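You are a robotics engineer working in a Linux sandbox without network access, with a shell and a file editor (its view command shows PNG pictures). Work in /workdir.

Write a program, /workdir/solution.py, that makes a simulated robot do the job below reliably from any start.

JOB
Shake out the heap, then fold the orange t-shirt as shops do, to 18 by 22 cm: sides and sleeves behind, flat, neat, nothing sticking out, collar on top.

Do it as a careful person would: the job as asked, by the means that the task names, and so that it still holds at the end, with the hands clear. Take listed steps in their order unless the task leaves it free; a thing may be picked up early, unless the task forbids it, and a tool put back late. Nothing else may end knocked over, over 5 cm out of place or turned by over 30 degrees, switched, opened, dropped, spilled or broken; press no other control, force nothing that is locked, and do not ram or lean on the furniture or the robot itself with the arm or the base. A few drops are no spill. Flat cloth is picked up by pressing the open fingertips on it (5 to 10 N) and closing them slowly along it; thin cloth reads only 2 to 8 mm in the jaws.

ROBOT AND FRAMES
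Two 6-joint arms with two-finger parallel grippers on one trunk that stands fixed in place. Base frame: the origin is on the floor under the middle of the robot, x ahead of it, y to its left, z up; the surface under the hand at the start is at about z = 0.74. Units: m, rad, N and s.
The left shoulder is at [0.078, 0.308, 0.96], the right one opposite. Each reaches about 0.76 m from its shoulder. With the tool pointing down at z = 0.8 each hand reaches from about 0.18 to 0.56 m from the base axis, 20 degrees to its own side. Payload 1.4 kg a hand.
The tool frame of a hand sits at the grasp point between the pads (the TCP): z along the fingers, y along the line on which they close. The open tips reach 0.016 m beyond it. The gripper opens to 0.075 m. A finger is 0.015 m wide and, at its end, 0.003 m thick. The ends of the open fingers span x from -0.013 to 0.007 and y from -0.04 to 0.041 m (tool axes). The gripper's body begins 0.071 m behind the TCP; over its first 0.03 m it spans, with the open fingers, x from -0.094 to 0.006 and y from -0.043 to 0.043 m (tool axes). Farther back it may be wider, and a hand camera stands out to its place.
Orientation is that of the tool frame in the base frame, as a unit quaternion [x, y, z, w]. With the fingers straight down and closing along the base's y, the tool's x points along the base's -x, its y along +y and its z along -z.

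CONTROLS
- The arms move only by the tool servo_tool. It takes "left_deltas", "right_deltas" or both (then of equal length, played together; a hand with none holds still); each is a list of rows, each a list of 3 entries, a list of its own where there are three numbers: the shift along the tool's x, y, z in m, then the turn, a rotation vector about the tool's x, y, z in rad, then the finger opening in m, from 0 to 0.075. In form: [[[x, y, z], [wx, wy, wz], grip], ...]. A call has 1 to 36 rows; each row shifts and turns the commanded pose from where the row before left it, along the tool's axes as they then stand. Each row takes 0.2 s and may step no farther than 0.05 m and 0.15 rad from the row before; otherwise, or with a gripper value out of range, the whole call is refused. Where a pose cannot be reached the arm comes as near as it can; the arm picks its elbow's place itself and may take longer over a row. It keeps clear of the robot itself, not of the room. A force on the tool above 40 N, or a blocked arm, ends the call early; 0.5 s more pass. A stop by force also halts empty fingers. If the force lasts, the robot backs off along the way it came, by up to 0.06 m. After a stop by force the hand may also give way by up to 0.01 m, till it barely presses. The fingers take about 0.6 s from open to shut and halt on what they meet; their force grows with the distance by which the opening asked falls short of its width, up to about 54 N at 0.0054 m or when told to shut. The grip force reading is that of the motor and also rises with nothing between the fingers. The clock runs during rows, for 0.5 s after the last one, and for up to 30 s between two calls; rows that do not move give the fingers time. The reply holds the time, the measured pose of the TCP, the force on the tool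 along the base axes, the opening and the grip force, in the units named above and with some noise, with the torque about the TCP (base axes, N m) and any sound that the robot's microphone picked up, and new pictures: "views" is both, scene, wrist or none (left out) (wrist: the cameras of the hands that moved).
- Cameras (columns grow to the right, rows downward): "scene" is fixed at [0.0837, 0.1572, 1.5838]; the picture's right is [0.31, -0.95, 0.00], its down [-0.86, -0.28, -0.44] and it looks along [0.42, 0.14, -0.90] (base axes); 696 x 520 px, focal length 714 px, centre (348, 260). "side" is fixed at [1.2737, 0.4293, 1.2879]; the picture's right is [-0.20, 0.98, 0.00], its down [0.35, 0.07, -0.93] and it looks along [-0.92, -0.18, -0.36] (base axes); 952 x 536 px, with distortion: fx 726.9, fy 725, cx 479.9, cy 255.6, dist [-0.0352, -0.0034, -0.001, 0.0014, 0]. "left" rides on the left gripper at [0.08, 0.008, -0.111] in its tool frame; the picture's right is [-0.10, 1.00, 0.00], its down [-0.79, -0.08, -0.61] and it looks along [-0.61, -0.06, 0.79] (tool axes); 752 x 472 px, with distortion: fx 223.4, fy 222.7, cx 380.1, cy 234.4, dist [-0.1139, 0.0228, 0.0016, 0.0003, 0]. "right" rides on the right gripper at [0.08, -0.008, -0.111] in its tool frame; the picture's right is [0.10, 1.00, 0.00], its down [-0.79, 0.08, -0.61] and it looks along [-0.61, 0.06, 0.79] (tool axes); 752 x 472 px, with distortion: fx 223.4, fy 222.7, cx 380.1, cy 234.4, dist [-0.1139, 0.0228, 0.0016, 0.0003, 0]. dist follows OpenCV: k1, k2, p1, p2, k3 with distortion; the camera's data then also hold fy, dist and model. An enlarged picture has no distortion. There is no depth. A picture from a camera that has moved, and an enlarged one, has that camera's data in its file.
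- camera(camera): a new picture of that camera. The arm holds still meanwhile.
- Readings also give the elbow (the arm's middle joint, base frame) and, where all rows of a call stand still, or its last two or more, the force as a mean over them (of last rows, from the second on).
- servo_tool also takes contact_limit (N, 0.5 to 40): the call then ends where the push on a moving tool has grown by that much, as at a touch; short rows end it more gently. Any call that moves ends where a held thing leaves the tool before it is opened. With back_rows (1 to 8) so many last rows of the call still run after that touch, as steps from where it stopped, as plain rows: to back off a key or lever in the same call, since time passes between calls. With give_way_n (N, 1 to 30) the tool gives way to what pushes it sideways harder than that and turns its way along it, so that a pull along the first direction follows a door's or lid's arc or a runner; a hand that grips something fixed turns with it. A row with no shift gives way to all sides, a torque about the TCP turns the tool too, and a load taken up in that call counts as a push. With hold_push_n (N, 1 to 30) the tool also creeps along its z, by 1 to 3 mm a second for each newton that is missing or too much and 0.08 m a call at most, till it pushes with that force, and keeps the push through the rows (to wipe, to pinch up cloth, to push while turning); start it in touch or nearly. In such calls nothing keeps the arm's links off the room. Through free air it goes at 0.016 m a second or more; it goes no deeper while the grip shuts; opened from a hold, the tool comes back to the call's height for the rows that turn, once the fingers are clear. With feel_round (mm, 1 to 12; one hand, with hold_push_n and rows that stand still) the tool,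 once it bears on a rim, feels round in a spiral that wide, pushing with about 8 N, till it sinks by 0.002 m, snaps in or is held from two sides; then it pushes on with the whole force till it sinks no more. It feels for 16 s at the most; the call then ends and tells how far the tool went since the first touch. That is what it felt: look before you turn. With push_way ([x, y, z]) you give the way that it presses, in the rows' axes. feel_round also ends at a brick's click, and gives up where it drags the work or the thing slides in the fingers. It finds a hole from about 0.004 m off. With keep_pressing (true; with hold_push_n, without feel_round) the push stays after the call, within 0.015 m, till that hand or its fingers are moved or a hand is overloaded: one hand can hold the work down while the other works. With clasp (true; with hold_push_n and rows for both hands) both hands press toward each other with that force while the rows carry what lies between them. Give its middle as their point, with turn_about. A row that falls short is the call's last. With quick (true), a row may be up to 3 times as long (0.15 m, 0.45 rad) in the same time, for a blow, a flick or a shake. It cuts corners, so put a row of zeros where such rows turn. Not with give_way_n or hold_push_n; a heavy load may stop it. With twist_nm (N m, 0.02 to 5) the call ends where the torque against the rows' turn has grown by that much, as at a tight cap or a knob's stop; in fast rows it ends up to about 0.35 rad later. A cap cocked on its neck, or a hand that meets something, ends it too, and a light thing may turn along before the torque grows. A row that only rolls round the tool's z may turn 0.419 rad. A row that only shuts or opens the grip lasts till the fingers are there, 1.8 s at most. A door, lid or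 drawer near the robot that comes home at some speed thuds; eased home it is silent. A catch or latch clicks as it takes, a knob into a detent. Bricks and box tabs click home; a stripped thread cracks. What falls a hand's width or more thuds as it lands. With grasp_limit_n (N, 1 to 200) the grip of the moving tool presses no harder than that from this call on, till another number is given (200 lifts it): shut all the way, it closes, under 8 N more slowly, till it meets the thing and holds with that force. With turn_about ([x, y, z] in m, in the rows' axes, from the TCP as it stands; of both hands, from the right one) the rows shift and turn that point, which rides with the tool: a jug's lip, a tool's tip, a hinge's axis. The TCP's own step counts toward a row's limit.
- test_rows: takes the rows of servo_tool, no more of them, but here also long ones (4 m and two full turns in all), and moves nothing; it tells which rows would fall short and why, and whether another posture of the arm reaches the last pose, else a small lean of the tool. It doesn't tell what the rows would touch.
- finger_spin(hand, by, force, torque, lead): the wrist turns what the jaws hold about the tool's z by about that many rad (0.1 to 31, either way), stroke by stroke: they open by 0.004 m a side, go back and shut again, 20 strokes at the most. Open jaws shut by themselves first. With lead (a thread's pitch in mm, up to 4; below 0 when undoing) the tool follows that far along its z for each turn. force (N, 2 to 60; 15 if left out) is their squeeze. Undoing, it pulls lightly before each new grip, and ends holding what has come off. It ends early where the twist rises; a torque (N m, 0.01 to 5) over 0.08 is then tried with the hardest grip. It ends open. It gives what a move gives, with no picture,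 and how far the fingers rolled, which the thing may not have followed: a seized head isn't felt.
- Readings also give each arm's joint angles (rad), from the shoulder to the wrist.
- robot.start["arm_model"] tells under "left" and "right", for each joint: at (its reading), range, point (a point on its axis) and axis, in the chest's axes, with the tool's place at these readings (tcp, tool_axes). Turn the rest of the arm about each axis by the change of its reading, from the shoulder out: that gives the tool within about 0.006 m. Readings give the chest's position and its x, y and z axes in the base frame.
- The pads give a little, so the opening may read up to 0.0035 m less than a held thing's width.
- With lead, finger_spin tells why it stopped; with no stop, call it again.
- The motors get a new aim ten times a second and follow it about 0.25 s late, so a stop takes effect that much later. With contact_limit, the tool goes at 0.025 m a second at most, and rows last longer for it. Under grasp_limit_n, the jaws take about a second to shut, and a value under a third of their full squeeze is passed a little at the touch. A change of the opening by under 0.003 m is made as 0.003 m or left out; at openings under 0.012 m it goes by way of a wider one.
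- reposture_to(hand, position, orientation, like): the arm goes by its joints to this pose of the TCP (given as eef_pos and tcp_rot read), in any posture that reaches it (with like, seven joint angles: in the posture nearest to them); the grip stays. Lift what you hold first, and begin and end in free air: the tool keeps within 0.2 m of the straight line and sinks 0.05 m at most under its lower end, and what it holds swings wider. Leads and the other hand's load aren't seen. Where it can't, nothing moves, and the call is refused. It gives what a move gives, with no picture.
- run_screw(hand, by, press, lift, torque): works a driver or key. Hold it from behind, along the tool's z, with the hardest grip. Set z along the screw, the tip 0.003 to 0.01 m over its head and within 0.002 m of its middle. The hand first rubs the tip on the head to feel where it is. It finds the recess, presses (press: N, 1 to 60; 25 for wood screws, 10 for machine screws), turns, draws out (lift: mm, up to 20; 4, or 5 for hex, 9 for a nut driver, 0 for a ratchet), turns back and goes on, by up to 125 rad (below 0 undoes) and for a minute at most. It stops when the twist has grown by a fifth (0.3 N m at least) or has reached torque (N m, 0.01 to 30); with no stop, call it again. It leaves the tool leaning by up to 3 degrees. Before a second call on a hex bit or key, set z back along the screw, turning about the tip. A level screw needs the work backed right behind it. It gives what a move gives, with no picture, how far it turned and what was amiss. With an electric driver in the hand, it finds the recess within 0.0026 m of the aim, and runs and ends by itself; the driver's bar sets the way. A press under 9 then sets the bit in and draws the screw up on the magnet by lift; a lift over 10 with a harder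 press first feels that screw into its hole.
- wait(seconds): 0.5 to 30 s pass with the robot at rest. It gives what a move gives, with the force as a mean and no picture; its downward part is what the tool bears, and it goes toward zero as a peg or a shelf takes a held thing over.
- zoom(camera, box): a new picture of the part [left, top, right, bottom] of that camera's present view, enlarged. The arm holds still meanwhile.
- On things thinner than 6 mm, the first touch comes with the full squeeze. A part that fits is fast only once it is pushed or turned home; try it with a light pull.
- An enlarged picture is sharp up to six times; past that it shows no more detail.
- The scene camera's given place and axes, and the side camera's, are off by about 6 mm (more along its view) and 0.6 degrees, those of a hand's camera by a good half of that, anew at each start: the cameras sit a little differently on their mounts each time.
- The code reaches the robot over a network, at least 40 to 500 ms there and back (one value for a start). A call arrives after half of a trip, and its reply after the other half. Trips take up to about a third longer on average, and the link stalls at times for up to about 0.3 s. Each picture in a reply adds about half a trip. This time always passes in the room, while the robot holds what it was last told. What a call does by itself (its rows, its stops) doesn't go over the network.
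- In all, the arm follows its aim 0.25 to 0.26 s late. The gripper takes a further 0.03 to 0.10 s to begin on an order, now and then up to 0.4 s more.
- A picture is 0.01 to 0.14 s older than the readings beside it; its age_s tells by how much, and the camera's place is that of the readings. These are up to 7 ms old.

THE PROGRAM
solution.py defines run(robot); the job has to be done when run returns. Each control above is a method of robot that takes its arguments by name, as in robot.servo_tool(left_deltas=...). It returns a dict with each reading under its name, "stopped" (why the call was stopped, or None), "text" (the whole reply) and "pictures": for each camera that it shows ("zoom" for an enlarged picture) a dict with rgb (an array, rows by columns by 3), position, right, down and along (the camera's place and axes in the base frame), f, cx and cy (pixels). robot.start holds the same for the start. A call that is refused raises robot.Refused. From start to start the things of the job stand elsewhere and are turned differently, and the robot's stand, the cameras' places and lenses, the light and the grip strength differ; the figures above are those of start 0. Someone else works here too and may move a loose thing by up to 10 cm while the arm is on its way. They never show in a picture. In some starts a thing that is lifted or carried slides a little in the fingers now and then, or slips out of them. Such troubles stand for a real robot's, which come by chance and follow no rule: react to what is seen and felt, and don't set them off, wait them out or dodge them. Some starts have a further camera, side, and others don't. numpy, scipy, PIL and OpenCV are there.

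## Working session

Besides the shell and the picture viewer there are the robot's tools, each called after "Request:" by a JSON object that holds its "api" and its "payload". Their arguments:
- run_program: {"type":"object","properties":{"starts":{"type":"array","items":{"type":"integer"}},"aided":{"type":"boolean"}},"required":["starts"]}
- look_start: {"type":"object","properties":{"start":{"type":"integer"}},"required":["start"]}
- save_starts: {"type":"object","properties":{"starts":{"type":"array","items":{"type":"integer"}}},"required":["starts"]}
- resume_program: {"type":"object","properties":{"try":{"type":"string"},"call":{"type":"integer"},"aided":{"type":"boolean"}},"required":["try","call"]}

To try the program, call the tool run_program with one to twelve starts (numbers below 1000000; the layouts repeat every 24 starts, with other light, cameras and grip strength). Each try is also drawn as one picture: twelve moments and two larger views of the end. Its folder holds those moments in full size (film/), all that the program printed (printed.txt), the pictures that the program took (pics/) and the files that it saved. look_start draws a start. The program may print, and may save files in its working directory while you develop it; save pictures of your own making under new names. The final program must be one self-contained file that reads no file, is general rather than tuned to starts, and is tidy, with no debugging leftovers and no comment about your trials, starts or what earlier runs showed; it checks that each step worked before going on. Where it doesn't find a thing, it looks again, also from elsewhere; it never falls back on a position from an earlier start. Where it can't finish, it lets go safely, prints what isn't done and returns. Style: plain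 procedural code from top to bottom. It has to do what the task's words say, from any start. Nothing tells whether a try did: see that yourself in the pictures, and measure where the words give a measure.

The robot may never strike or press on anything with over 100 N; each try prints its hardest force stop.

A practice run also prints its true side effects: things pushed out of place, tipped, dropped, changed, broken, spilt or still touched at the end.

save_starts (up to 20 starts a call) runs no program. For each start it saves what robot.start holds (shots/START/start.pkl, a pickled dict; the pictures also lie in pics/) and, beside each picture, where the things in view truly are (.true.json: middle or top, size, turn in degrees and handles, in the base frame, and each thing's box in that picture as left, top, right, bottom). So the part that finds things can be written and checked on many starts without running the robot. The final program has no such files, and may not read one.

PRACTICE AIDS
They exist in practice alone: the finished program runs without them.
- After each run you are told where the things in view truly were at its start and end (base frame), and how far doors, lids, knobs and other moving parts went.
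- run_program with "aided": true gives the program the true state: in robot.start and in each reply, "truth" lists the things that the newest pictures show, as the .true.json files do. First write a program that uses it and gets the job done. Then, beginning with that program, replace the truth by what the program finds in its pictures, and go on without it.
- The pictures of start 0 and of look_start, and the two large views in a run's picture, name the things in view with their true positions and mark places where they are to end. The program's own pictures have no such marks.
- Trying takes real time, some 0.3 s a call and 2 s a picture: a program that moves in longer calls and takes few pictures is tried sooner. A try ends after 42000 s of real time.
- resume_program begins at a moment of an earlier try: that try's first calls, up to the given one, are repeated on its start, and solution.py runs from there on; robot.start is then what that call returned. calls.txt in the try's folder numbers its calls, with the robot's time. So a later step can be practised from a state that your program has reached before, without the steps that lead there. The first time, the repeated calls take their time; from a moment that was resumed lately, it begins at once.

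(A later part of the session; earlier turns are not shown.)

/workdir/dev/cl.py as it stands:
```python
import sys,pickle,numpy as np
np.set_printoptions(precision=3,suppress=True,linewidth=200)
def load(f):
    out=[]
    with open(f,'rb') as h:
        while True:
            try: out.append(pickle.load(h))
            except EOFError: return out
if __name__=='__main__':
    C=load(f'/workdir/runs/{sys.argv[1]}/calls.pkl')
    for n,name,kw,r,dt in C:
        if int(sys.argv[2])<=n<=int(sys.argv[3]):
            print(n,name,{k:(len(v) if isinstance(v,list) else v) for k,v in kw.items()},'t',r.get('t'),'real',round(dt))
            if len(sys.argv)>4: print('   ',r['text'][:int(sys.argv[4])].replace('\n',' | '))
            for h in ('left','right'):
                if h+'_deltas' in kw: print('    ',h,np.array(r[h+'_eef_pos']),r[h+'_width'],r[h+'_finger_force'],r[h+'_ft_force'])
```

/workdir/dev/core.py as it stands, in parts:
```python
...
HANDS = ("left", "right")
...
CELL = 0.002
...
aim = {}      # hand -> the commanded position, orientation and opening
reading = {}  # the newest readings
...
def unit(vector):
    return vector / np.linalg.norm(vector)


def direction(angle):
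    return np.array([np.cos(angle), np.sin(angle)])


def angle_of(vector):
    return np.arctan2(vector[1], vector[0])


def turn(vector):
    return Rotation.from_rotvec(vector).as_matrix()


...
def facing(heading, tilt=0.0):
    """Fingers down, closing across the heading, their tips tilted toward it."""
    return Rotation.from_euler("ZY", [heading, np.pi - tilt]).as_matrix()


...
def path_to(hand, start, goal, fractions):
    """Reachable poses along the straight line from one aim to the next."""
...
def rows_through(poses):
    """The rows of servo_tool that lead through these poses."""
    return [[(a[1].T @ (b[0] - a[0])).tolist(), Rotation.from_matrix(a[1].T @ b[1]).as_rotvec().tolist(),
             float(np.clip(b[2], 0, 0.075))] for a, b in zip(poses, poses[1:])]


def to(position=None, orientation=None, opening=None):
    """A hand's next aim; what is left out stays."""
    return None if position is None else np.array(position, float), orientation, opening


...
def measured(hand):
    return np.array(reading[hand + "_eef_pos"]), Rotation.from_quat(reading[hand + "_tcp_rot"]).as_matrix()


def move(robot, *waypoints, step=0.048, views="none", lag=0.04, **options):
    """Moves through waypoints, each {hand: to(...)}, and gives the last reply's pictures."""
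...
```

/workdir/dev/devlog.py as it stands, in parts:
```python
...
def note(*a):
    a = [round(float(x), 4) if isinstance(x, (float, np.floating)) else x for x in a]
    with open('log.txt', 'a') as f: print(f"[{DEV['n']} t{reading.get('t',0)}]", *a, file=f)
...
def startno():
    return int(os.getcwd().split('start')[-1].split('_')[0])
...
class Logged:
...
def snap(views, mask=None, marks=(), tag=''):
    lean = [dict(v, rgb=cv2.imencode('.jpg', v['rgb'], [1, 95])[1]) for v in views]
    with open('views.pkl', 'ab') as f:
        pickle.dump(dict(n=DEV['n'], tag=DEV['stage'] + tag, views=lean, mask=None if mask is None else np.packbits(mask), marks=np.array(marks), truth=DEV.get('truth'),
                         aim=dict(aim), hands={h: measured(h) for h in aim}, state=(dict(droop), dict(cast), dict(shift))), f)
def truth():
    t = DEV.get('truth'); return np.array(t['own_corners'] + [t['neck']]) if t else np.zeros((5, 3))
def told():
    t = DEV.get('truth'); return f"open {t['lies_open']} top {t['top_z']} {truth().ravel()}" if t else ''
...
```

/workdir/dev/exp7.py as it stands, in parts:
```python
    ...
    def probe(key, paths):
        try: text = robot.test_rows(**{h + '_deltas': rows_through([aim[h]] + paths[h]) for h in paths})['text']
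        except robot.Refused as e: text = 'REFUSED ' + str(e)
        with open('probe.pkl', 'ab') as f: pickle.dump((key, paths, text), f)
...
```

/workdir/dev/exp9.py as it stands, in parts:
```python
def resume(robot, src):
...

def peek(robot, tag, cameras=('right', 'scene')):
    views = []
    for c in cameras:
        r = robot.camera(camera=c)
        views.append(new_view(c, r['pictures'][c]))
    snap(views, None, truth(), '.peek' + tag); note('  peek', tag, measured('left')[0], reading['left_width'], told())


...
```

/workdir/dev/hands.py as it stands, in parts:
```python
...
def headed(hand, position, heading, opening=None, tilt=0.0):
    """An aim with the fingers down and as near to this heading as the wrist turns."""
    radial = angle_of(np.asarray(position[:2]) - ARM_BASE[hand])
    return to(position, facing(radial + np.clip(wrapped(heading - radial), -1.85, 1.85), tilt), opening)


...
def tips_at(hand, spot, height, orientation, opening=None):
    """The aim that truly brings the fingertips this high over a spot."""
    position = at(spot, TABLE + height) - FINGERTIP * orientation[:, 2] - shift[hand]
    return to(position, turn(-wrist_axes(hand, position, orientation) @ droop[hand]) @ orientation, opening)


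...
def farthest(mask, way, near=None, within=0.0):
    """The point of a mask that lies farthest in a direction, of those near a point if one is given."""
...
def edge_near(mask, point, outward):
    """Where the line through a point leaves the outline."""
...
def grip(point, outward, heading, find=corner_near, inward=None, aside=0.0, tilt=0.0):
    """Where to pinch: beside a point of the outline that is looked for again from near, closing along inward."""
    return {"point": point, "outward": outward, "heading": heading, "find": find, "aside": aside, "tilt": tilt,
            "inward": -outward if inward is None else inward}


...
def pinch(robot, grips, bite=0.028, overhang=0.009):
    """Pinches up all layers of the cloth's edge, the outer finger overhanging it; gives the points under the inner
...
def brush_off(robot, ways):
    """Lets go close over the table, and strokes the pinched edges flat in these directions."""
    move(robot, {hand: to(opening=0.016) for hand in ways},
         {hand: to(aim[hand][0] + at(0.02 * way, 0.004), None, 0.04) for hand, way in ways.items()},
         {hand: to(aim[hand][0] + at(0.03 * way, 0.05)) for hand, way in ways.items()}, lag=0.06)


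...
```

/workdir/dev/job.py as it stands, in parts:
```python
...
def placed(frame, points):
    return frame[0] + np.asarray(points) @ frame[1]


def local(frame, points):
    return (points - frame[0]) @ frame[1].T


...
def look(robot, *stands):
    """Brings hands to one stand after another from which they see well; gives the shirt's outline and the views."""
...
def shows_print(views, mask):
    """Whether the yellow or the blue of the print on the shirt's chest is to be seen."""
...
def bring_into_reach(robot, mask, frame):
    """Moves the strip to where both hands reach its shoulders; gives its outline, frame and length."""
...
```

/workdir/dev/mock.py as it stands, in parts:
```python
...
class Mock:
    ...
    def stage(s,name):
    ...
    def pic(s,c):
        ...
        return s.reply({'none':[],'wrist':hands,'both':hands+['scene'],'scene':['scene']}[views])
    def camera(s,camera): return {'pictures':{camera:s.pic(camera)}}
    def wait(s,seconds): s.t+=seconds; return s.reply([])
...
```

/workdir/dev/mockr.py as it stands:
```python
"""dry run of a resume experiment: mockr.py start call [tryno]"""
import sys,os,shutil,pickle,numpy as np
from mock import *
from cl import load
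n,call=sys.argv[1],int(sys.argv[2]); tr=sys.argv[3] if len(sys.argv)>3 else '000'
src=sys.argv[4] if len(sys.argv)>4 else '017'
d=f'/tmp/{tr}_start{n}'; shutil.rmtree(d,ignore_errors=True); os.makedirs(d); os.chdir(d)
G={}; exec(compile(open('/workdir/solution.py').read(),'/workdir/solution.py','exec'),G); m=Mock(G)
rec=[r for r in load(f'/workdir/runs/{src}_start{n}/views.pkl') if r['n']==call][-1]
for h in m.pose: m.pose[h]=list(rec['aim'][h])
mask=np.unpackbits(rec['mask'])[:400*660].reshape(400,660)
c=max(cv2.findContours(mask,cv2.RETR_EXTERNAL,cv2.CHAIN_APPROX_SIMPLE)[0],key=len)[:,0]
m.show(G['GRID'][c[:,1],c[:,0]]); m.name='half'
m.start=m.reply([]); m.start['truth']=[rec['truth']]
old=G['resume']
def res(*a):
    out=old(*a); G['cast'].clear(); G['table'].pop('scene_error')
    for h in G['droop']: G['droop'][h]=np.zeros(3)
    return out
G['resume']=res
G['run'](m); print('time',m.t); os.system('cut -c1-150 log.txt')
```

View /workdir/view/a.png

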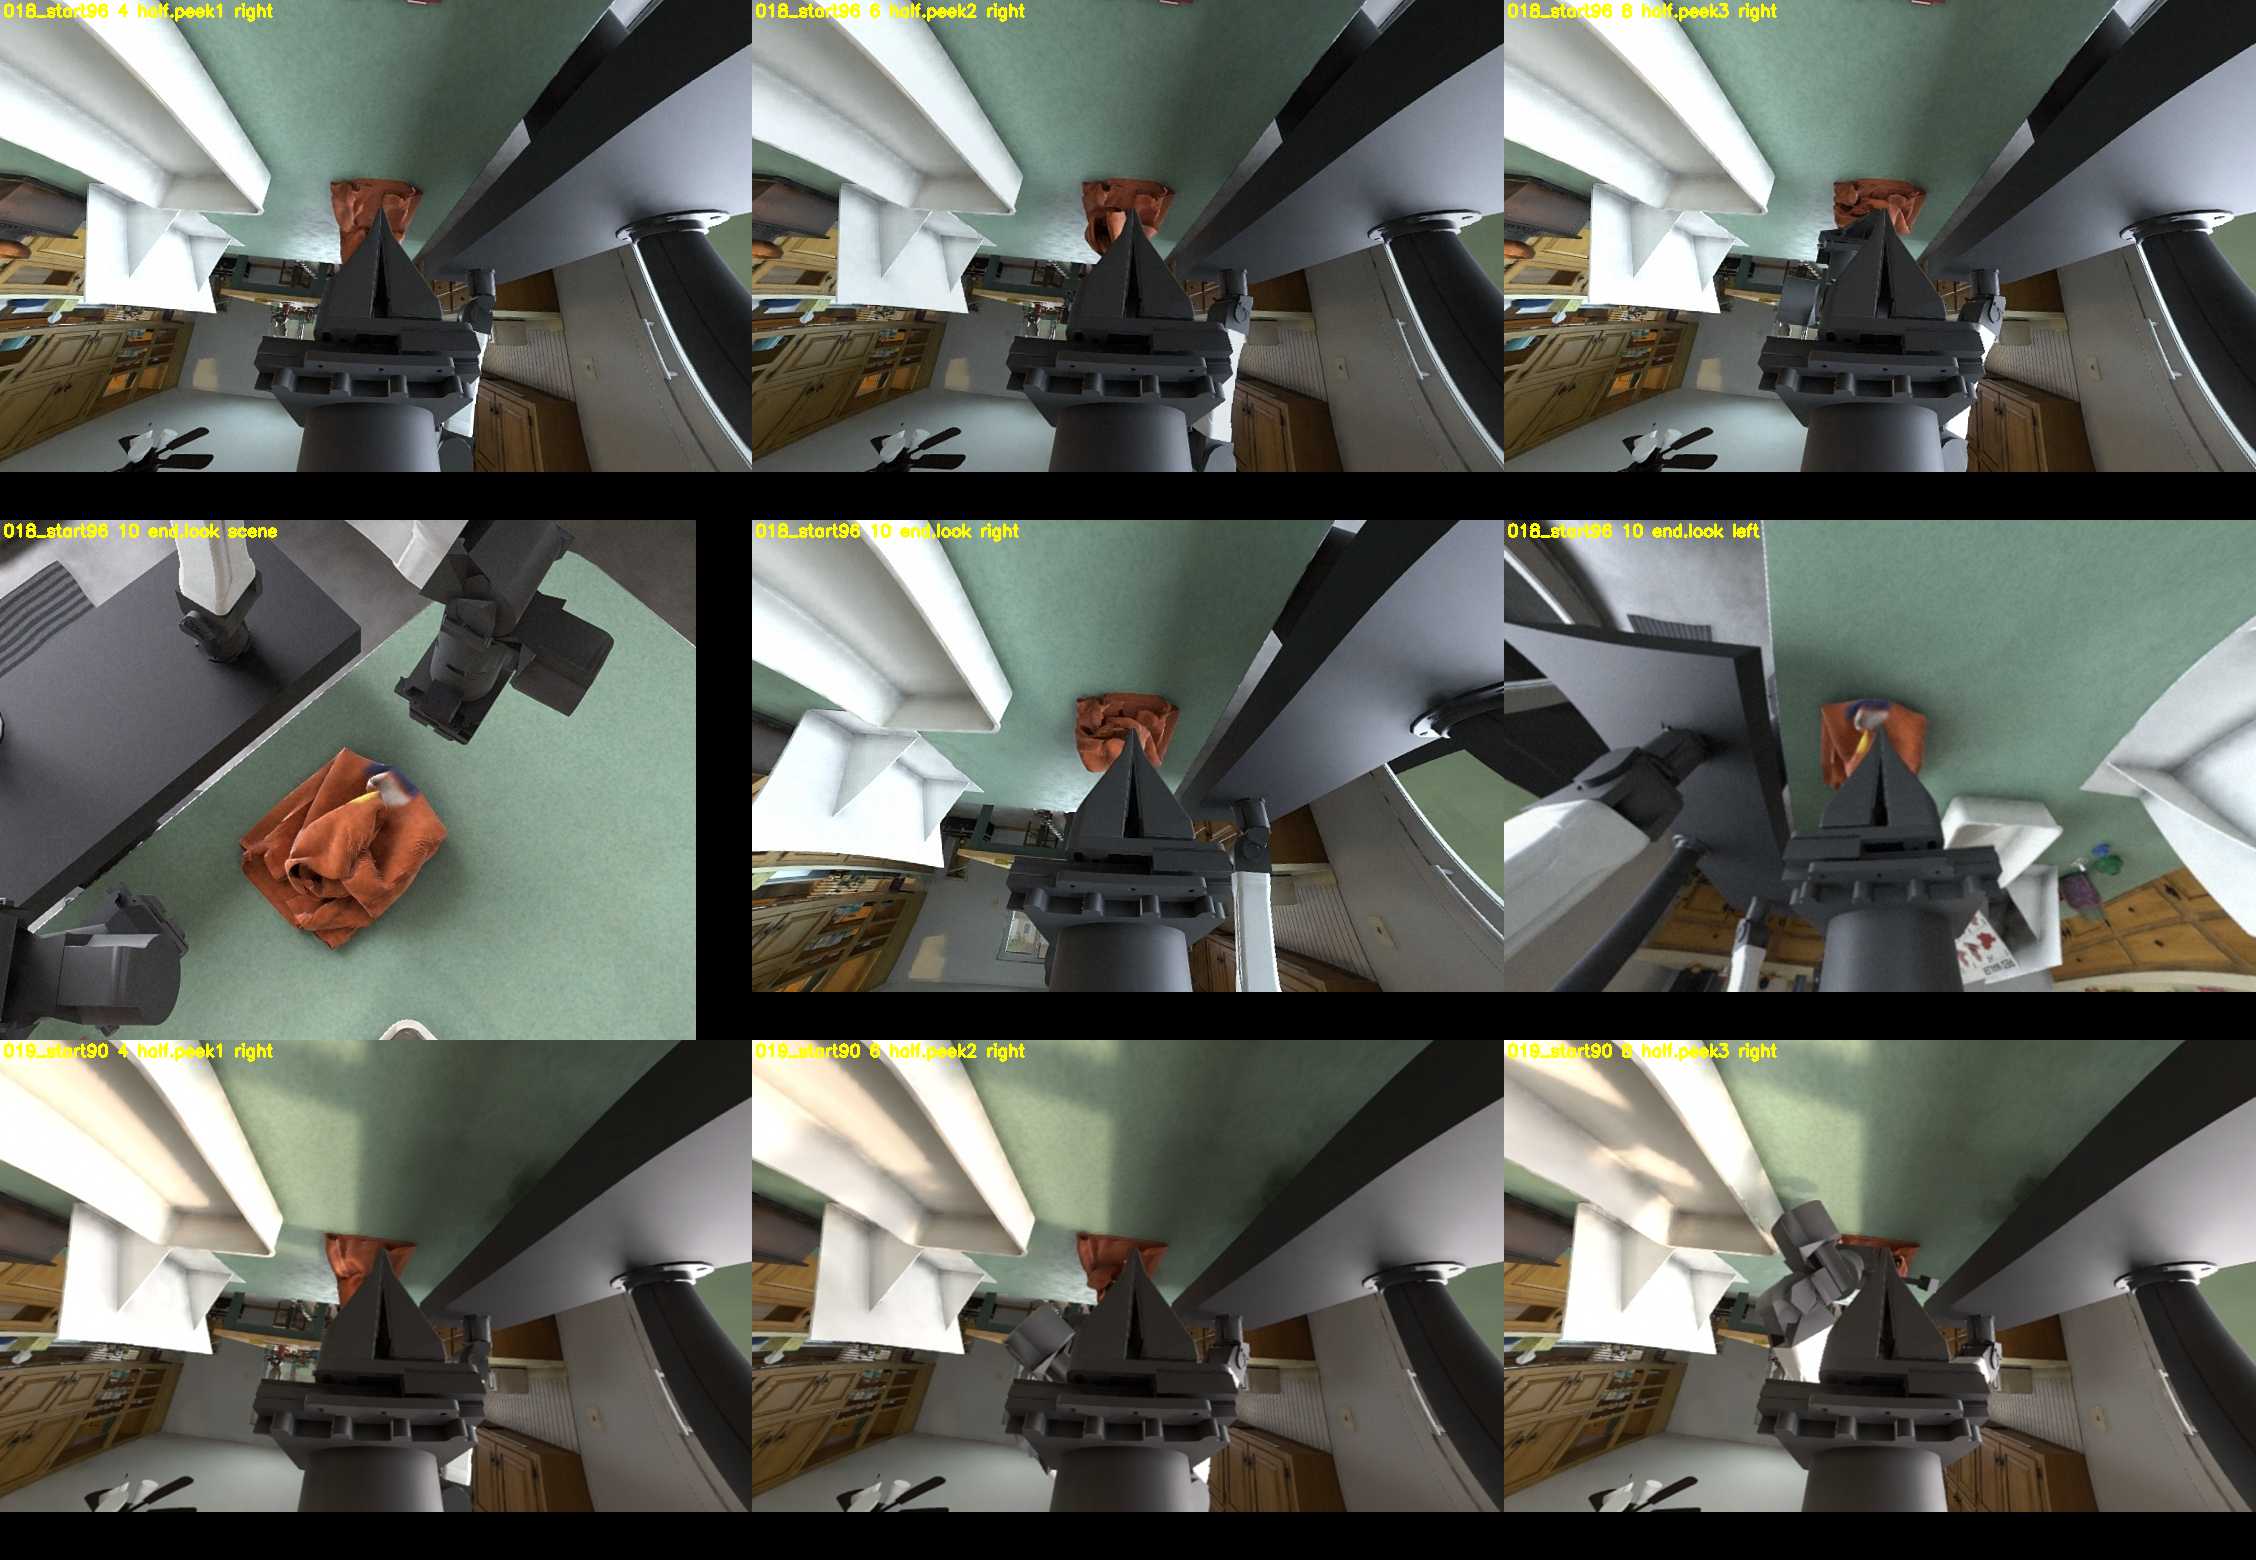

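View /workdir/runs/019_start90/film.png

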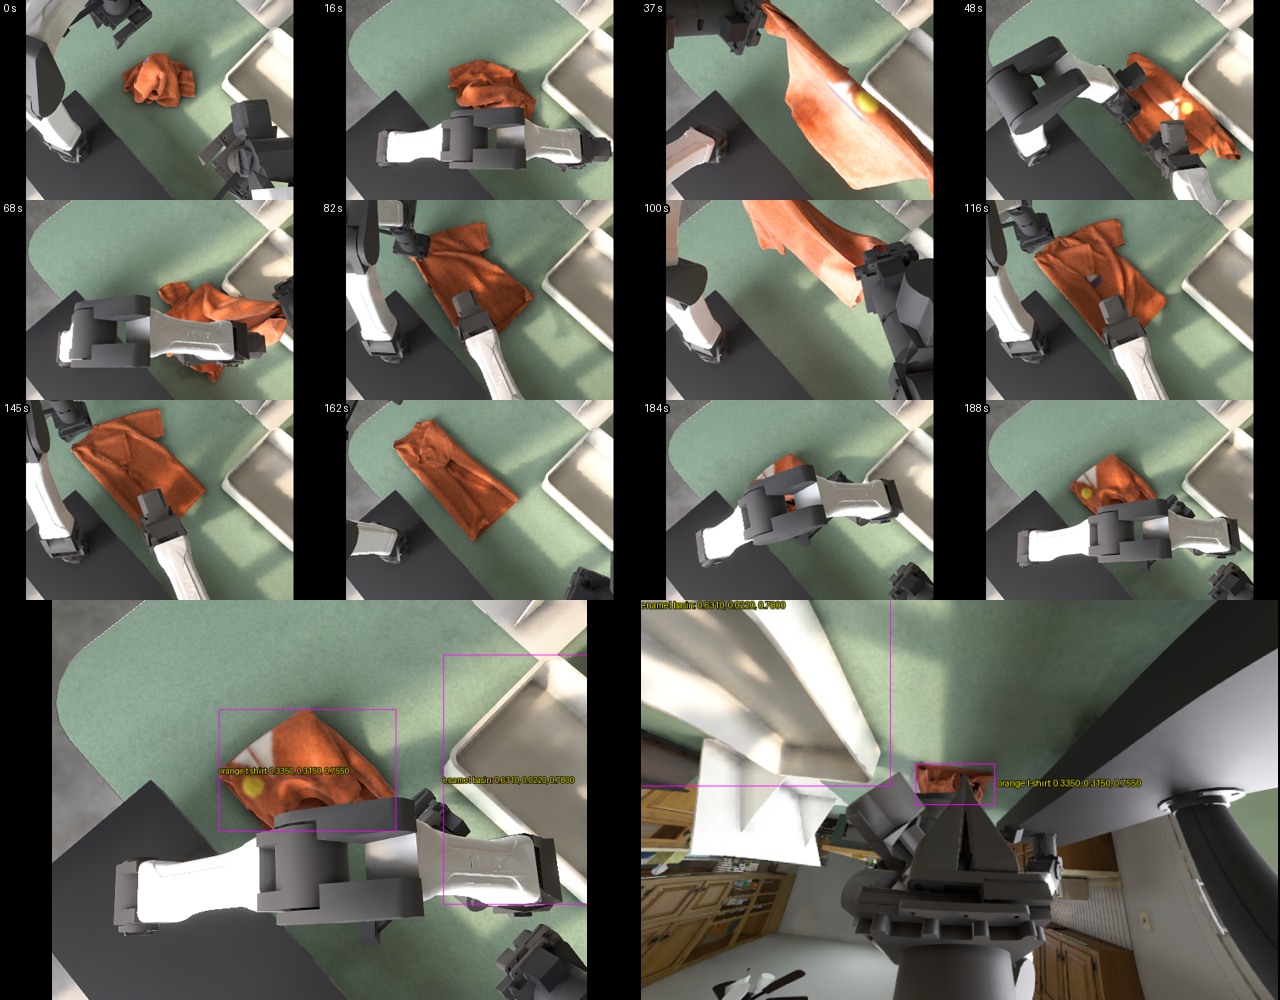

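```bash
cd /workdir/dev; python cl.py 019_start90 9 10 900
```

```text
9 servo_tool {'views': 'none', 'left_deltas': 4} t 187.5 real 27
    t: 187.5 | left_eef_pos: [0.3283, 0.1674, 0.8476] | left_tcp_rot: [-0.05, 0.905, 0.42, 0.049] | left_ft_force: [1.0, -1.8, -0.7] | left_wrist_torque: [0.0, -0.05, -0.01] | left_width: 0.0347 | left_finger_force: 0.0 | left_joint angles: [0.703, 0.841, 0.0, 1.443, 1.475, 2.231, 1.031] | left_elbow: [0.2249, 0.16, 1.1361] | right_eef_pos: [0.3309, -0.0794, 0.9362] | right_tcp_rot: [0.689, -0.681, -0.172, -0.178] | right_ft_force: [1.0, 0.7, 0.9] | right_wrist_torque: [-0.03, 0.02, 0.01] | right_width: 0.0 | right_finger_force: 29.3 | right_joint angles: [0.588, 0.129, 0.0, 1.873, 0.841, 1.164, -0.932] | right_elbow: [0.1051, -0.27, 1.2217] | left joints allow a turn about the tool's z of: [0.0, -0.873] | chest position: [0.0001, 0.0001, 0.9599] | chest axes: [[1.0, 0.0, 0.0], [0.0, 1.0, 0.0], [0.0, 0.0, 1.0]]
     left [0.328 0.167 0.848] 0.0347 0.0 [1.0, -1.8, -0.7]
10 servo_tool {'views': 'both', 'quick': True, 'left_deltas': 7, 'right_deltas': 7} t 188.3 real 4
    t: 188.3 | left_eef_pos: [0.3265, 0.1671, 0.8486] | left_tcp_rot: [-0.049, 0.904, 0.421, 0.048] | left_ft_force: [-0.2, 0.7, -0.8] | left_wrist_torque: [0.01, 0.01, -0.02] | left_width: 0.0347 | left_finger_force: 0.0 | left_joint angles: [0.707, 0.843, 0.0, 1.443, 1.484, 2.231, 1.035] | left_elbow: [0.2248, 0.159, 1.1359] | left hand out of reach, approached as far as the arm can: row 1 (row 1: the arm would meet the other arm; short by 0.041 m and 0.157 rad) | right_eef_pos: [0.3308, -0.0794, 0.9361] | right_tcp_rot: [0.689, -0.681, -0.172, -0.178] | right_ft_force: [-0.2, 0.8, 0.8] | right_wrist_torque: [-0.01, -0.06, 0.01] | right_width: 0.0 | right_finger_force: 29.2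 | right_joint angles: [0.588, 0.129, 0.0, 1.873, 0.841, 1.164, -0.932] | right_elbow: [0.1051, -0.27, 1.2217] | left joints allow a turn about the tool's z of: [0.0, -0.873] | right joints allow a turn about the tool's z of: [0.0, -1.047] | chest position: [0
     left [0.327 0.167 0.849] 0.0347 0.0 [-0.2, 0.7, -0.8]
     right [ 0.331 -0.079  0.936] 0.0 29.2 [-0.2, 0.8, 0.8]
```

```bash
cd /workdir/dev; grep -l test_rows *.py; grep -n "test_rows" -B25 -A12 exp8a.py | head -120; ls ../runs/011_start0; head -c 2500 ../runs/011_start0/log.txt; cat lib0.py | head -80; python -c "
import pickle
for n in (90,96): print(list(pickle.load(open(f'/workdir/runs/017_start{n}/start.pkl','rb'))['pictures']))"
```

```text
exp4.py
exp7.py
calls.txt
film
film.png
pics
printed.txt
probe.pkl
solution.py
import numpy as np, time, os, json, cv2, pickle
from scipy.spatial.transform import Rotation as Rot
np.set_printoptions(precision=4,suppress=True,linewidth=150)
HANDS=('left','right')
BASE={'left':np.array([0.06,0.3]),'right':np.array([0.06,-0.3])}
CMD={}; LAST={}
TABLE=0.74
def down(yaw=0,tilt=0,roll=0):
    return (Rot.from_euler('z',yaw)*Rot.from_euler('y',np.pi-tilt)*Rot.from_euler('z',roll)).as_matrix()
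def radial(h,p): return np.arctan2(p[1]-BASE[h][1],p[0]-BASE[h][0])
def ik(hand,p,R):
    x,y,z=R.T; W=p-0.166*z-0.044*x
    az=radial(hand,W); r=np.linalg.norm(W[:2]-BASE[hand])
    e=np.array([np.cos(az),np.sin(az),0]); n=np.array([-e[1],e[0],0])
    side=np.arcsin(np.clip(z@n,-1,1)); pitch=np.arctan2(z@e,-z[2])
    r4=r-0.074*np.sin(pitch)-0.02; h4=W[2]+0.074*np.cos(pitch)-0.96; d=np.hypot(r4,h4)
    L1,L2=0.264,0.2522
    dd=np.clip(d,0.02,L1+L2-1e-6)
    q2=np.arctan2(r4,h4)-np.arccos((L1*L1+dd*dd-L2*L2)/(2*L1*dd))
    q3=np.pi-np.arccos((L1*L1+L2*L2-dd*dd)/(2*L1*L2))+0.240
    q4=np.pi-pitch-q2-q3
    x0=-e*np.cos(pitch)-np.array([0,0,np.sin(pitch)])
    q6=np.arctan2(-x0@y,x0@x)
    margin=min((0.508-d)*10,1.536-abs(q4),1.45-abs(side),2.05-abs(q6),3.05-q3,2.05-q2,q2+1.5,2.5-abs(az))
    return margin,np.array([az,q2,q3,q4,side,q6])
def leg(state,p,R,g,n):
    p0,R0,g0=state; rv=Rot.from_matrix(R0.T@R).as_rotvec(); rows=[]; Rk=R0; dR=Rot.from_rotvec(rv/n).as_matrix()
    for k in range(n):
        rows.append([list(map(float,Rk.T@(p-p0)/n)),list(map(float,rv/n)),float(np.clip(g0+(g-g0)*(k+1)/n,0,0.075))])
        Rk=Rk@dR
    return rows
def go(robot,*ways,views='none',step=0.045,turn=0.14,tag='',**kw):
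    """ways: dicts hand->(p,R,g) with None for unchanged, optional n"""
    hands=[h for h in HANDS if any(h in w for w in ways)]
    rows={h:[] for h in hands}
    for w in ways:
        tg={}
        for h in hands:
            t=w.get(h,(None,None,None)); tg[h]=tuple(CMD[h][i] if t[i] is None else (np.array(t[i],float) if i<2 else t[i]) for i in range(3))
            m,q=ik(h,tg[h][0],tg[h][1])
            if m<0 and h in w: print('   !! reach',h,tg[h][0],m,q)
        n=w.get('n',1)
        for h,(p,R,g) in tg.items():
            n=max(n,int(np.ceil(np.linalg.norm(p-CMD[h][0])/w.get('step',step)-1e-6)),int(np.ceil(Rot.from_matrix(CMD[h][1].T@R).magnitude()/turn-1e-6)))
        for h in hands: rows[h]+=leg(CMD[h],*tg[h],n); CMD[h]=tg[h]
    N=len(rows[hands[0]])
    for i in range(0,N,36):
        t=time.time()
        r=robot.servo_tool(views=views if i+36>=N else 'none',**{h+'_deltas':rows[h][i:i+36] for h in hands},**kw)
        print(f'[{tag}] rows',N,'t',r['t'],'real',round(time.time()-t,1),r['stopped'] or '', [l for l in r['text'].split('\n') if not l.startswith(('left','right','chest','t:'))] or '')
    LAST.update(r)
    for h in hands: print('    ',h,CMD[h][0],'err',np.array(r[h+'_eef_pos'])-CMD[h][0],np.round((Rot.from_quat(r[h+'_tcp_rot'])*Rot.from_matrix(CMD[h][1]).inv()).as_rotvec(),3),'F',r[h+'_ft_force'],r[h+'_width'],r[h+'_finger_force'])
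    if r['stopped']: sync(r,hands)
    return r
def sync(r,hands=HANDS):
    for h in hands:
        g=CMD[h][2] if h in CMD else (r[h+'_width'] if r[h+'_finger_force']<20 else 0.0)
        CMD[h]=(np.array(r[h+'_eef_pos']),Rot.from_quat(r[h+'_tcp_rot']).as_matrix(),min(g,0.075))
    LAST.update(r)
def shirt(r):
    x=[x for x in r.get('truth',[]) if 'shirt' in x['name']]
    if x: print('   truth',{k:x[0][k] for k in ('own_corners','neck','lies_open','top_z','centre')})
    return x[0] if x else None
def startno():
    return int(os.getcwd().split('start')[-1].split('_')[0])
['scene', 'right', 'left', 'side']
['scene', 'right', 'left', 'side']head: cannot open '../runs/011_start0/log.txt' for reading: No such file or directory
```

```bash
cd /workdir/dev; cat exp7.py; head -c 3000 ../runs/011_start0/printed.txt; python - <<'E'
import pickle
P=pickle.load(open('/workdir/runs/011_start0/probe.pkl','rb')); print(type(P),len(P)); print(str(P[0] if isinstance(P,list) else list(P.items())[0])[:2500])
E
ls -la --time-style=full-iso ../runs/011_start0
```

```text
import pickle
def run(robot):
    take_readings(robot.start)
    for hand in HANDS:
        aim[hand] = measured(hand) + (0.0,)
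    move(robot, {'left': to((0.40, 0.25, 0.85), facing(-0.8, 0.2), 0.03), 'right': to((0.28, -0.05, 0.85), facing(1.0, 0.2), 0.03)})
    def pose(x, y, h, t):
        R = facing(np.radians(h), t); return np.array([x, y, 0.735]) - 0.016 * R[:, 2], R, 0.03
    def probe(key, paths):
        try: text = robot.test_rows(**{h + '_deltas': rows_through([aim[h]] + paths[h]) for h in paths})['text']
        except robot.Refused as e: text = 'REFUSED ' + str(e)
        with open('probe.pkl', 'ab') as f: pickle.dump((key, paths, text), f)
    for h in (-30, 0, 30, 60, 90, 120, 150, 170):
        for t in (-0.3, 0.0, 0.3, 0.6):
            probe(('beam', h, t), {'right': [pose(x, -0.05, h, t) for x in np.arange(0.34, 0.135, -0.008)]})
    for y in (0.24, 0.05, -0.15):
        for lh in (-90, -67, -45, -22):
            for lt in (0.0, 0.3, 0.6):
                for rh, rt in ((45, 0.0), (45, 0.3), (67, 0.3), (90, 0.3), (45, 0.6), (67, 0.6), (90, 0.6)):
                    L = [pose(0.245 + d, y, lh, lt) for d in np.arange(0.2, 0.095, -0.01)]; R = pose(0.245, y, rh, rt)
                    if reach_margin('right', R[0], *wrist_angles('right', *R[:2])) < 0 or reach_margin('left', L[5][0], *wrist_angles('left', *L[5][:2])) < 0: continue
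                    probe(('pair', y, lh, lt, rh, rt), {'left': L, 'right': [R] * len(L)})
<class 'tuple'> 3
total 1592
drwxr-xr-x  4 agent agent    4096 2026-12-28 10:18:35.836592126 +0000 .
drwxr-xr-x 96 agent agent    4096 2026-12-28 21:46:18.158100230 +0000 ..
-rw-r--r--  1 agent agent    3622 1970-01-01 00:00:00.000000000 +0000 calls.txt
drwxr-xr-x  2 agent agent    4096 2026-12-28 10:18:35.820592125 +0000 film
-rw-r--r--  1 agent agent 1069512 1970-01-01 00:00:00.000000000 +0000 film.png
drwxr-xr-x  2 agent agent    4096 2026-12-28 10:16:35.124895790 +0000 pics
-rw-r--r--  1 agent agent       0 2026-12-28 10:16:35.072587712 +0000 printed.txt
-rw-r--r--  1 agent agent  512767 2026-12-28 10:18:21.840591614 +0000 probe.pkl
-rw-r--r--  1 agent agent   18982 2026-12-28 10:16:34.543233225 +0000 solution.pyTraceback (most recent call last):
  File "<stdin>", line 2, in <module>
AttributeError: 'tuple' object has no attribute 'items'
```

```bash
cd /workdir/runs; grep -E "SHORT|over \[|closed (left|right).*tilt 0.5" 017_start89/log.txt 017_start91/log.txt | tail -20 | cut -c1-330; cd ../dev; python cl.py 017_start91 84 90 | head -40
```

```text
017_start89/log.txt:[46 t112.7]   closed right bite 0.028 0.009 head 4 tilt 0.52 off 0 lag [ 8.461 15.485 27.503] 4.3 w 0.0022 51.0
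017_start89/log.txt:[70 t175.9]   over [('left', array([0.282, 0.464, 0.767]), array([3.885, 1.154, 3.842]), 0.0019)]
017_start89/log.txt:[75 t189.7]   closed left bite 0.028 0.009 head -90 tilt 0.52 off 0 lag [ 0.863 -4.272 18.487] 10.4 w 0.005 47.3
017_start89/log.txt:[75 t189.7]   closed right bite 0.028 0.009 head 90 tilt 0.52 off 0 lag [12.982 15.164 23.486] 5.2 w 0.0037 51.2
017_start89/log.txt:[80 t204.2]   closed left bite 0.028 0.009 head -74 tilt 0.52 off 0 lag [-0.312 -4.748 16.297] 13.7 w 0.0028 50.4
017_start89/log.txt:[80 t204.2]   closed right bite 0.028 0.009 head 106 tilt 0.52 off 0 lag [ 8.823 16.508 27.672] 4.8 w 0.0031 49.0
017_start89/log.txt:[81 t204.2] SHORT right hand out of reach, approached as far as the arm can: row 5 (row 5: the arm would meet the other arm; short by 0.024 m and 0.0 rad)
017_start91/log.txt:[30 t67.0]   closed left bite 0.028 0.009 head -36 tilt 0.52 off 0 lag [-1.106  2.38  11.417] 3.3 w 0.0029 53.1
017_start91/log.txt:[64 t144.7]   over [('left', array([0.289, 0.471, 0.769]), array([ 4.348,  1.532, -0.045]), 0.0022)]
017_start91/log.txt:[70 t162.7]   over [('left', array([0.386, 0.204, 0.77 ]), array([ 3.864, -2.302,  3.045]), 0.0031)]
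017_start91/log.txt:[75 t174.3]   closed left bite 0.028 0.009 head -89 tilt 0.52 off 0 lag [ 2.229 -7.392 19.66 ] 13.0 w 0.0023 52.7
017_start91/log.txt:[75 t174.3]   closed right bite 0.028 0.009 head 91 tilt 0.52 off 0 lag [ 9.642 20.413 25.162] 5.1 w 0.0032 53.7
017_start91/log.txt:[80 t185.9]   closed left bite 0.028 0.009 head -84 tilt 0.52 off 0 lag [-2.666 -6.587 16.291] 16.3 w 0.0031 53.0
017_start91/log.txt:[85 t196.4]   closed left bite 0.028 0.009 head -87 tilt 0.52 off 0 lag [-3.043 -4.542 16.651] 13.6 w 0.0033 52.9
017_start91/log.txt:[85 t196.4]   closed right bite 0.028 0.009 head 93 tilt 0.52 off 0 lag [ 6.75  17.483 29.082] 6.3 w 0.0022 53.4
017_start91/log.txt:[86 t196.4] SHORT 
84 servo_tool {'views': 'wrist', 'quick': True, 'left_deltas': 9, 'right_deltas': 9} t 192.9 real 6
     left [0.377 0.265 0.812] 0.0365 0.1 [-0.3, -0.1, 0.8]
     right [0.239 0.253 0.811] 0.0372 0.1 [-2.2, -4.3, 0.4]
85 servo_tool {'views': 'none', 'grasp_limit_n': 45, 'left_deltas': 7, 'right_deltas': 7} t 196.4 real 82
     left [0.362 0.266 0.758] 0.0033 52.9 [-1.9, 1.3, 13.6]
     right [0.249 0.267 0.759] 0.0022 53.4 [2.1, 2.7, 6.3]
86 servo_tool {'views': 'both', 'left_deltas': 20, 'right_deltas': 20} t 198.0 real 60
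     left [0.348 0.233 0.846] 0.0033 53.0 [-1.8, 1.3, -1.0]
     right [0.256 0.215 0.843] 0.0022 53.2 [0.1, 1.5, -0.2]
```

```bash
cd /workdir/dev; python - <<'E'
from cl import load
P=load('/workdir/runs/011_start0/probe.pkl'); print(len(P))
for k in (0,40,60,100,130): print(P[k][0],'\n',P[k][2][:1500],'\n')
import pickle
S=pickle.load(open('/workdir/shots/0/start.pkl','rb')); print(S['arm_model']['left']); print(S.keys())
E
tail -3 ../runs/011_start0/calls.txt
```

```text
180
('beam', -30, -0.3) 
 right hand would fall short: row 23, 24, 25, 26 (row 23: the arm would meet the robot's body; short by 0.007 m and 0.0 rad; no clear posture reaches the last pose from here) 

('pair', 0.24, -90, 0.6, 90, 0.6) 
 every row is in reach 

('pair', 0.24, -22, 0.0, 67, 0.6) 
 every row is in reach 

('pair', 0.05, -67, 0.3, 45, 0.6) 
 left hand would fall short: row 10 (row 10: the arm would meet the other arm; short by 0.011 m and 0.0 rad; no clear posture reaches the last pose from here; it does with the tool turned by [-0.105, 0.227, -0.07] rad about the base axes)
right hand would fall short: row 1, 2, 3, 4, 5, 6, 7, 8, 9, 10 (row 1: the arm would meet the robot's body; short by 0.061 m and 0.192 rad; no clear posture reaches the last pose from here; it does with the tool turned by [0.244, -0.017, 0.105] rad about the base axes) 

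('pair', 0.05, -45, 0.6, 90, 0.6) 
 left hand would fall short: row 11 (row 11: the arm would meet the other arm; short by 0.008 m and 0.0 rad; another posture of the arm reaches the last pose) 

{'at': [-0.41713, 0.07191, 0.0, 1.57865, 1.48964, 1.57586, -0.41678], 'range': [[-2.58309, 3.01942], [-1.53589, 2.05949], [0.0, 0.0], [0.03491, 3.05433], [-1.53589, 1.53589], [0.03491, 3.10669], [-2.05949, 2.05949]], 'point': [[0.06, 0.3, -0.0409], [0.0783, 0.3081, 0.0], [0.0783, 0.3081, 0.0], [0.0957, 0.3158, 0.2633], [0.3233, 0.4166, 0.3036], [0.3595, 0.4327, 0.2296], [0.3234, 0.4169, 0.1943]], 'axis': [[0.0, 0.0, -1.0], [-0.4051, 0.9143, 0.0], [0.0, 0.0, 0.0], [-0.4051, 0.9143, 0.0], [-0.4051, 0.9143, 0.0], [0.9143, 0.4051, 0.0012], [0.0009, -0.0051, 1.0]], 'slides': [False, False, False, False, False, False, False], 'tcp': [0.2792, 0.4175, 0.0633], 'tool_axes': [[-1.0, -0.0003, 0.0009], [-0.0003, 1.0, 0.0051], [-0.0009, 0.0051, -1.0]]}
dict_keys(['stopped', 'text', 't', 'left_eef_pos', 'left_tcp_rot', 'left_ft_force', 'left_wrist_torque', 'left_width', 'left_finger_force', 'left_joint angles', 'left_elbow', 'right_eef_pos', 'right_tcp_rot', 'right_ft_force', 'right_wrist_torque', 'right_width', 'right_finger_force', 'right_joint angles', 'right_elbow', 'chest position', 'chest axes', 'pictures', 'arm_model'])
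179 21.2 s test_rows
180 21.3 s test_rows
181 21.4 s test_rows
```

View /workdir/start0/pics/000_side.png

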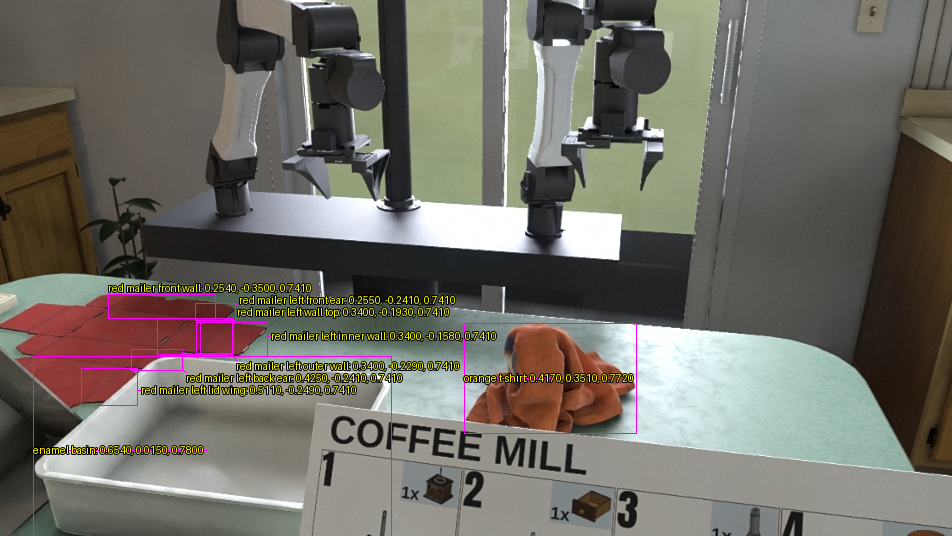

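```bash
cd /workdir/dev; python - <<'E'
from cl import load
import re,collections
P=load('/workdir/runs/011_start0/probe.pkl')
T=collections.defaultdict(dict)
for key,paths,text in P:
    if key[0]!='pair': continue
    _,y,lh,lt,rh,rt=key
    if "robot's body" in text: v='body'
    else:
        m=re.search(r'left hand would fall short: row (\d+).*?\(row \d+: ([^;]*)',text)
        v='<.10' if not m else f"{0.2-0.01*(int(m.group(1))-2):.2f}"+('' if 'other arm' in m.group(2) else '?')
    T[(y,rh,rt)][(lh,lt)]=v
cols=[(a,b) for a in (-90,-67,-45,-22) for b in (0.0,0.3,0.6)]
print(' '*18,*[f"{a}/{b}".rjust(8) for a,b in cols])
for k in sorted(T): print(str(k).ljust(18),*[T[k].get(c,'-').rjust(8) for c in cols])
E
```

```text
                    -90/0.0  -90/0.3  -90/0.6  -67/0.0  -67/0.3  -67/0.6  -45/0.0  -45/0.3  -45/0.6  -22/0.0  -22/0.3  -22/0.6
(-0.15, 45, 0.0)          -        -     0.18        -        -     0.21        -        -     0.21        -        -     0.21
(-0.15, 45, 0.3)          -        -     body        -        -     body        -        -     body        -        -     body
(-0.15, 45, 0.6)          -        -     body        -        -     body        -        -     body        -        -     body
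(-0.15, 67, 0.3)          -        -     0.11        -        -     0.14        -        -     0.17        -        -     0.21
(-0.15, 67, 0.6)          -        -     <.10        -        -     <.10        -        -     <.10        -        -     0.13
(-0.15, 90, 0.3)          -        -     0.11        -        -     0.14        -        -     0.18        -        -     0.21
(-0.15, 90, 0.6)          -        -     <.10        -        -     <.10        -        -     0.12        -        -     0.15
(0.05, 45, 0.0)        0.15     0.14     0.15     0.21     0.15     0.19     0.12     0.16     0.21     0.14     0.16     0.21
(0.05, 45, 0.3)        body     body     body     body     body     body     body     body     body     body     body     body
(0.05, 45, 0.6)        body     body     body     body     body     body     body     body     body     body     body     body
(0.05, 67, 0.3)        <.10     <.10     0.12     <.10     0.11     0.16     <.10     0.11     0.19     <.10     0.11     0.21
(0.05, 67, 0.6)        <.10     <.10     <.10     <.10     <.10     <.10     <.10     <.10     <.10     <.10     <.10     0.15
(0.05, 90, 0.3)        <.10     <.10     0.12     <.10     0.11     0.16     <.10     0.12     0.19     <.10     0.12     0.21
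(0.05, 90, 0.6)        <.10     0.11     <.10     <.10     0.11     <.10     <.10     0.12     0.11     <.10     0.13     0.17
(0.24, 45, 0.6)        body     body     body     body     body     body     body     body     body     body     body     body
(0.24, 67, 0.6)        <.10     <.10     <.10     <.10     <.10     <.10     <.10     <.10     0.13     <.10     <.10     0.17
(0.24, 90, 0.6)        <.10     <.10     <.10     <.10     <.10     <.10     <.10     0.12     0.15     <.10     0.12     0.20
```

```bash
cd /workdir/dev; python - <<'E'
s=open('exp9.py').read()
head=s[:s.index('def peek')]
open('exp10.py','w').write(head+'''
def peek(robot, tag, cameras=('side',)):
    views = []
    for c in cameras:
        box = {'side': [130, 210, 630, 440]}.get(c)
        r = robot.zoom(camera=c, box=box) if box else robot.camera(camera=c)
        views.append(dict(r['pictures']['zoom' if box else c], camera=c))
    snap(views, None, truth(), '.peek' + tag); note('  peek', tag, measured('left')[0], measured('right')[0], reading['left_width'], reading['right_width'], told())


def tested(robot, *ways):
    poses = {h: [aim[h]] for h in HANDS}
    for way in ways:
        for h in HANDS:
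            goal = [old if new is None else new for old, new in zip(poses[h][-1], way.get(h, to()))]
            poses[h] += path_to(h, poses[h][-1], goal, [1.0])
    return robot.test_rows(**{h + '_deltas': rows_through(poses[h]) for h in HANDS})['text']


def plan_pinch(grips, inset, old=plan_pinch):
    if all('stance' in g for g in grips.values()):
        return {hand: g["point"] + g["aside"] + g["inward"] * inset for hand, g in grips.items()}, {h: g['stance'] for h, g in grips.items()}
    return old(grips, inset)


def blend(a, b, f):
    return a @ turn(Rotation.from_matrix(a.T @ b).as_rotvec() * f)


def arc(frame, length, held, arrivals, arch, landing, spread, short=0.0):
    ways = []
    for angle in np.linspace(0.55, np.pi, 8):
        ways.append({})
        for hand, side in zip(HANDS, (1, -1)):
            u, v = local(frame, held[hand][0]); radius = v - length / 2
            spot = placed(frame, (u + side * spread, length / 2 + radius * np.cos(angle) + short * angle / np.pi))
            ways[-1][hand] = tips_at(hand, spot, arch * radius * np.sin(angle) + landing * angle / np.pi, blend(held[hand][1], arrivals[hand], np.clip((angle - 0.55) / 2.0, 0, 1)))
    return ways


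def half_two(robot, mask, frame, length, hL=-29, tL=0.0, hR=60, tR=0.58, places=(), arch=0.7, landing=0.035, spread=0.004, bite=0.028, short=0.0):
    stage('half')
    turned = angle_of(frame[1][0]); rad = np.radians
    outs = {'left': direction(turned + rad(hL + 90)), 'right': direction(turned + rad(hR + 90))}
    points = {'left': edge_near(mask, placed(frame, (0.068, length - 0.02)), outs['left']), 'right': farthest(mask, outs['right'], placed(frame, (-0.09, length - 0.025)), 0.05)}
    grips = {'left': dict(grip(points['left'], outs['left'], 0, edge_near), stance=facing(turned + rad(hL), tL)),
             'right': dict(grip(points['right'], outs['right'], 0, edge_near), stance=facing(turned + rad(hR), tR))}
    note('points', [local(frame, p) for p in points.values()])
    for _ in range(6):
        spots, stances = plan_pinch(grips, bite - (bite + 0.009) / 2)
        text = tested(robot, *({h: tips_at(h, spots[h], z, stances[h], 0.04) for h in HANDS} for z in (0.135, 0.06, -0.01)))
        note('pick', hR, text[:400])
        if "body" not in text: break
        hR += 5; grips['right']['stance'] = facing(turned + rad(hR), tR)
    held = pinch(robot, grips, bite); note('held', [local(frame, held[h][0]) for h in HANDS], length)
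    peek(robot, '0')
    for lh, lt, ll, rh, rt, rl in places:
        arrivals = {'left': turn([ll, 0, 0]) @ facing(turned + rad(lh), lt), 'right': turn([rl, 0, 0]) @ facing(turned + rad(rh), rt)}
        ways = arc(frame, length, held, arrivals, arch, landing, spread, short)
        text = tested(robot, *ways); note('place', lh, lt, ll, rh, rt, rl, text[:330].replace('\\n', ' | '))
        if 'every row' in text: break
    move(robot, *ways[:4], step=0.035); peek(robot, '1')
    move(robot, *ways[4:], step=0.035); peek(robot, '2')
    brush_off(robot, {'left': unit(np.array([0.3, -1]) @ frame[1]), 'right': unit(np.array([-0.2, -1]) @ frame[1])})


def end_look(robot, y):
    stage('end')
    mask, views = look(robot, {"left": headed("left", (0.36, y + 0.3, 1.0), -1.3, 0.0), "right": headed("right", (0.33, y - 0.12, 0.98), 1.57, 0.0)})
    size = np.array(cv2.minAreaRect(np.argwhere(mask).astype(np.float32))[1]) * CELL; note('END', size, mask.sum() * CELL ** 2 / size.prod(), shows_print(views, mask), told())
    peek(robot, '3')


def run(robot):
    global LANE
    LANE = 0.33
    robot = Logged(robot); n = startno()
    mask, frame = resume(robot, f'017_start{n}')
    mask, frame, length = bring_into_reach(robot, mask, frame)
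    half_two(robot, mask, frame, length, places=[(-45, 0.45, 0, 10, 0, 0.6), (-45, 0.45, 0, 25, 0.1, 0.6), (-50, 0.55, 0, 25, 0.1, 0.7), (-45, 0.45, 0, 40, 0.2, 0.5), (-60, 0.5, 0, 40, 0.2, 0.5), (-50, 0.5, 0, 60, 0.5, 0.1), (-60, 0.5, 0, 67, 0.6, 0)])
    end_look(robot, frame[0][1] + 0.1)
''')
m=open('mock.py').read()
if 'def test_rows' not in m:
    m=m.replace("    def camera(s,camera)","    def test_rows(s,**kw): return {'text':'every row is in reach'}\n    def zoom(s,camera,box): return {'pictures':{'zoom':s.pic('scene')}}\n    def camera(s,camera)")
    open('mock.py','w').write(m)
E
cat core.py hands.py job.py devlog.py exp10.py > ../solution.py; python mockr.py 96 70 | cut -c1-150
```

```text
[0 t0] resumed 70 drag.look
[0 t0]   profile [-0.01   0.408] [-0.087 -0.087 -0.089 -0.089 -0.089 -0.088 -0.085  0.083  0.089  0.093  0.091  0.089  0.087  0.087]
[0 t0] strip [ 0.325 -0.122] 90 0.406
[0 t0] points [array([0.071, 0.392]), array([-0.088,  0.397])]
[1 t0] pick 60 every row is in reach
[2 t2.5]   pinch left [0.396 0.27 ] moved [0. 0.] agreed 0.0 shift [0. 0. 0.]
[2 t2.5]   pinch right [0.237 0.275] moved [ 1.652 -0.954] agreed 0.0 shift [0. 0. 0.]
[3 t4.6]   closed left bite 0.028 0.009 head -29 tilt 0.0 off 0 lag [0. 0. 0.] 0 w 0.004 50.0
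[3 t4.6]   closed right bite 0.028 0.009 head 60 tilt 0.58 off 0 lag [0. 0. 0.] 0 w 0.004 50.0
[3 t4.6] held [array([0.058, 0.368]), array([-0.062,  0.382])] 0.406
[4 t4.6]   peek 0 [0.392 0.262 0.744] [0.242 0.262 0.73 ] 0.004 0.004 open 0.9 top 0.75 [0. 0. 0. 0. 0. 0. 0. 0. 0. 0. 0. 0. 0. 0. 0.]
[5 t4.6] place -45 0.45 0 10 0 0.6 every row is in reach
[7 t7.1]   peek 1 [0.384 0.069 0.889] [0.257 0.057 0.897] 0.004 0.004 open 0.9 top 0.75 [0. 0. 0. 0. 0. 0. 0. 0. 0. 0. 0. 0. 0. 0. 0.]
[9 t9.4]   peek 2 [ 0.382 -0.079  0.789] [ 0.259 -0.107  0.788] 0.004 0.004 open 0.9 top 0.75 [0. 0. 0. 0. 0. 0. 0. 0. 0. 0. 0. 0. 0. 0. 0.]
[11 t13.0] end look [0, 0, 0] area 0.0713 open 0.9 top 0.75 [0. 0. 0. 0. 0. 0. 0. 0. 0. 0. 0. 0. 0. 0. 0.]
[11 t13.0]   print [np.int64(0), np.int64(0), np.int64(0)]
[11 t13.0] END [0.182 0.428] 0.9158 False open 0.9 top 0.75 [0. 0. 0. 0. 0. 0. 0. 0. 0. 0. 0. 0. 0. 0. 0.]
[12 t13.0]   peek 3 [0.36  0.278 1.   ] [ 0.33  -0.142  0.98 ] 0.004 0.004 open 0.9 top 0.75 [0. 0. 0. 0. 0. 0. 0. 0. 0. 0. 0. 0. 0. 0. 0.]
HULL half 0 right [0.241 0.263 0.838] 0.8672272737109743
HULL half 0 right [0.241 0.263 0.813] 0.8422272737109744
HULL half 0 right [0.241 0.263 0.808] 0.8372272737109744
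HULL half 2.5 right [0.242 0.262 0.786] 0.8152272737109744
HULL half 2.5 right [0.242 0.262 0.771] 0.8002272737109744
HULL half 2.5 right [0.242 0.262 0.761] 0.7902272737109743
HULL half 2.5 right [0.242 0.262 0.747] 0.7756458322588582
HULL half 2.5 right [0.242 0.262 0.731] 0.7600643908067422
HULL half 2.5 right [0.242 0.262 0.73 ] 0.7590643908067422
HULL half 2.5 right [0.242 0.262 0.73 ] 0.7590643908067422
HULL half 4.6 right [0.246 0.25  0.762] 0.7907020265944696
CLOSE half 4.6 0.008
CLOSE half 4.6 0.015
CLOSE half 7.1 0.01
CLOSE half 7.1 0.006
CLOSE half 7.1 0.011
CLOSE half 7.1 0.014
CLOSE half 9.4 0.014
CLOSE half 9.4 0.013
CLOSE half 9.4 0.015
time 13.0
```

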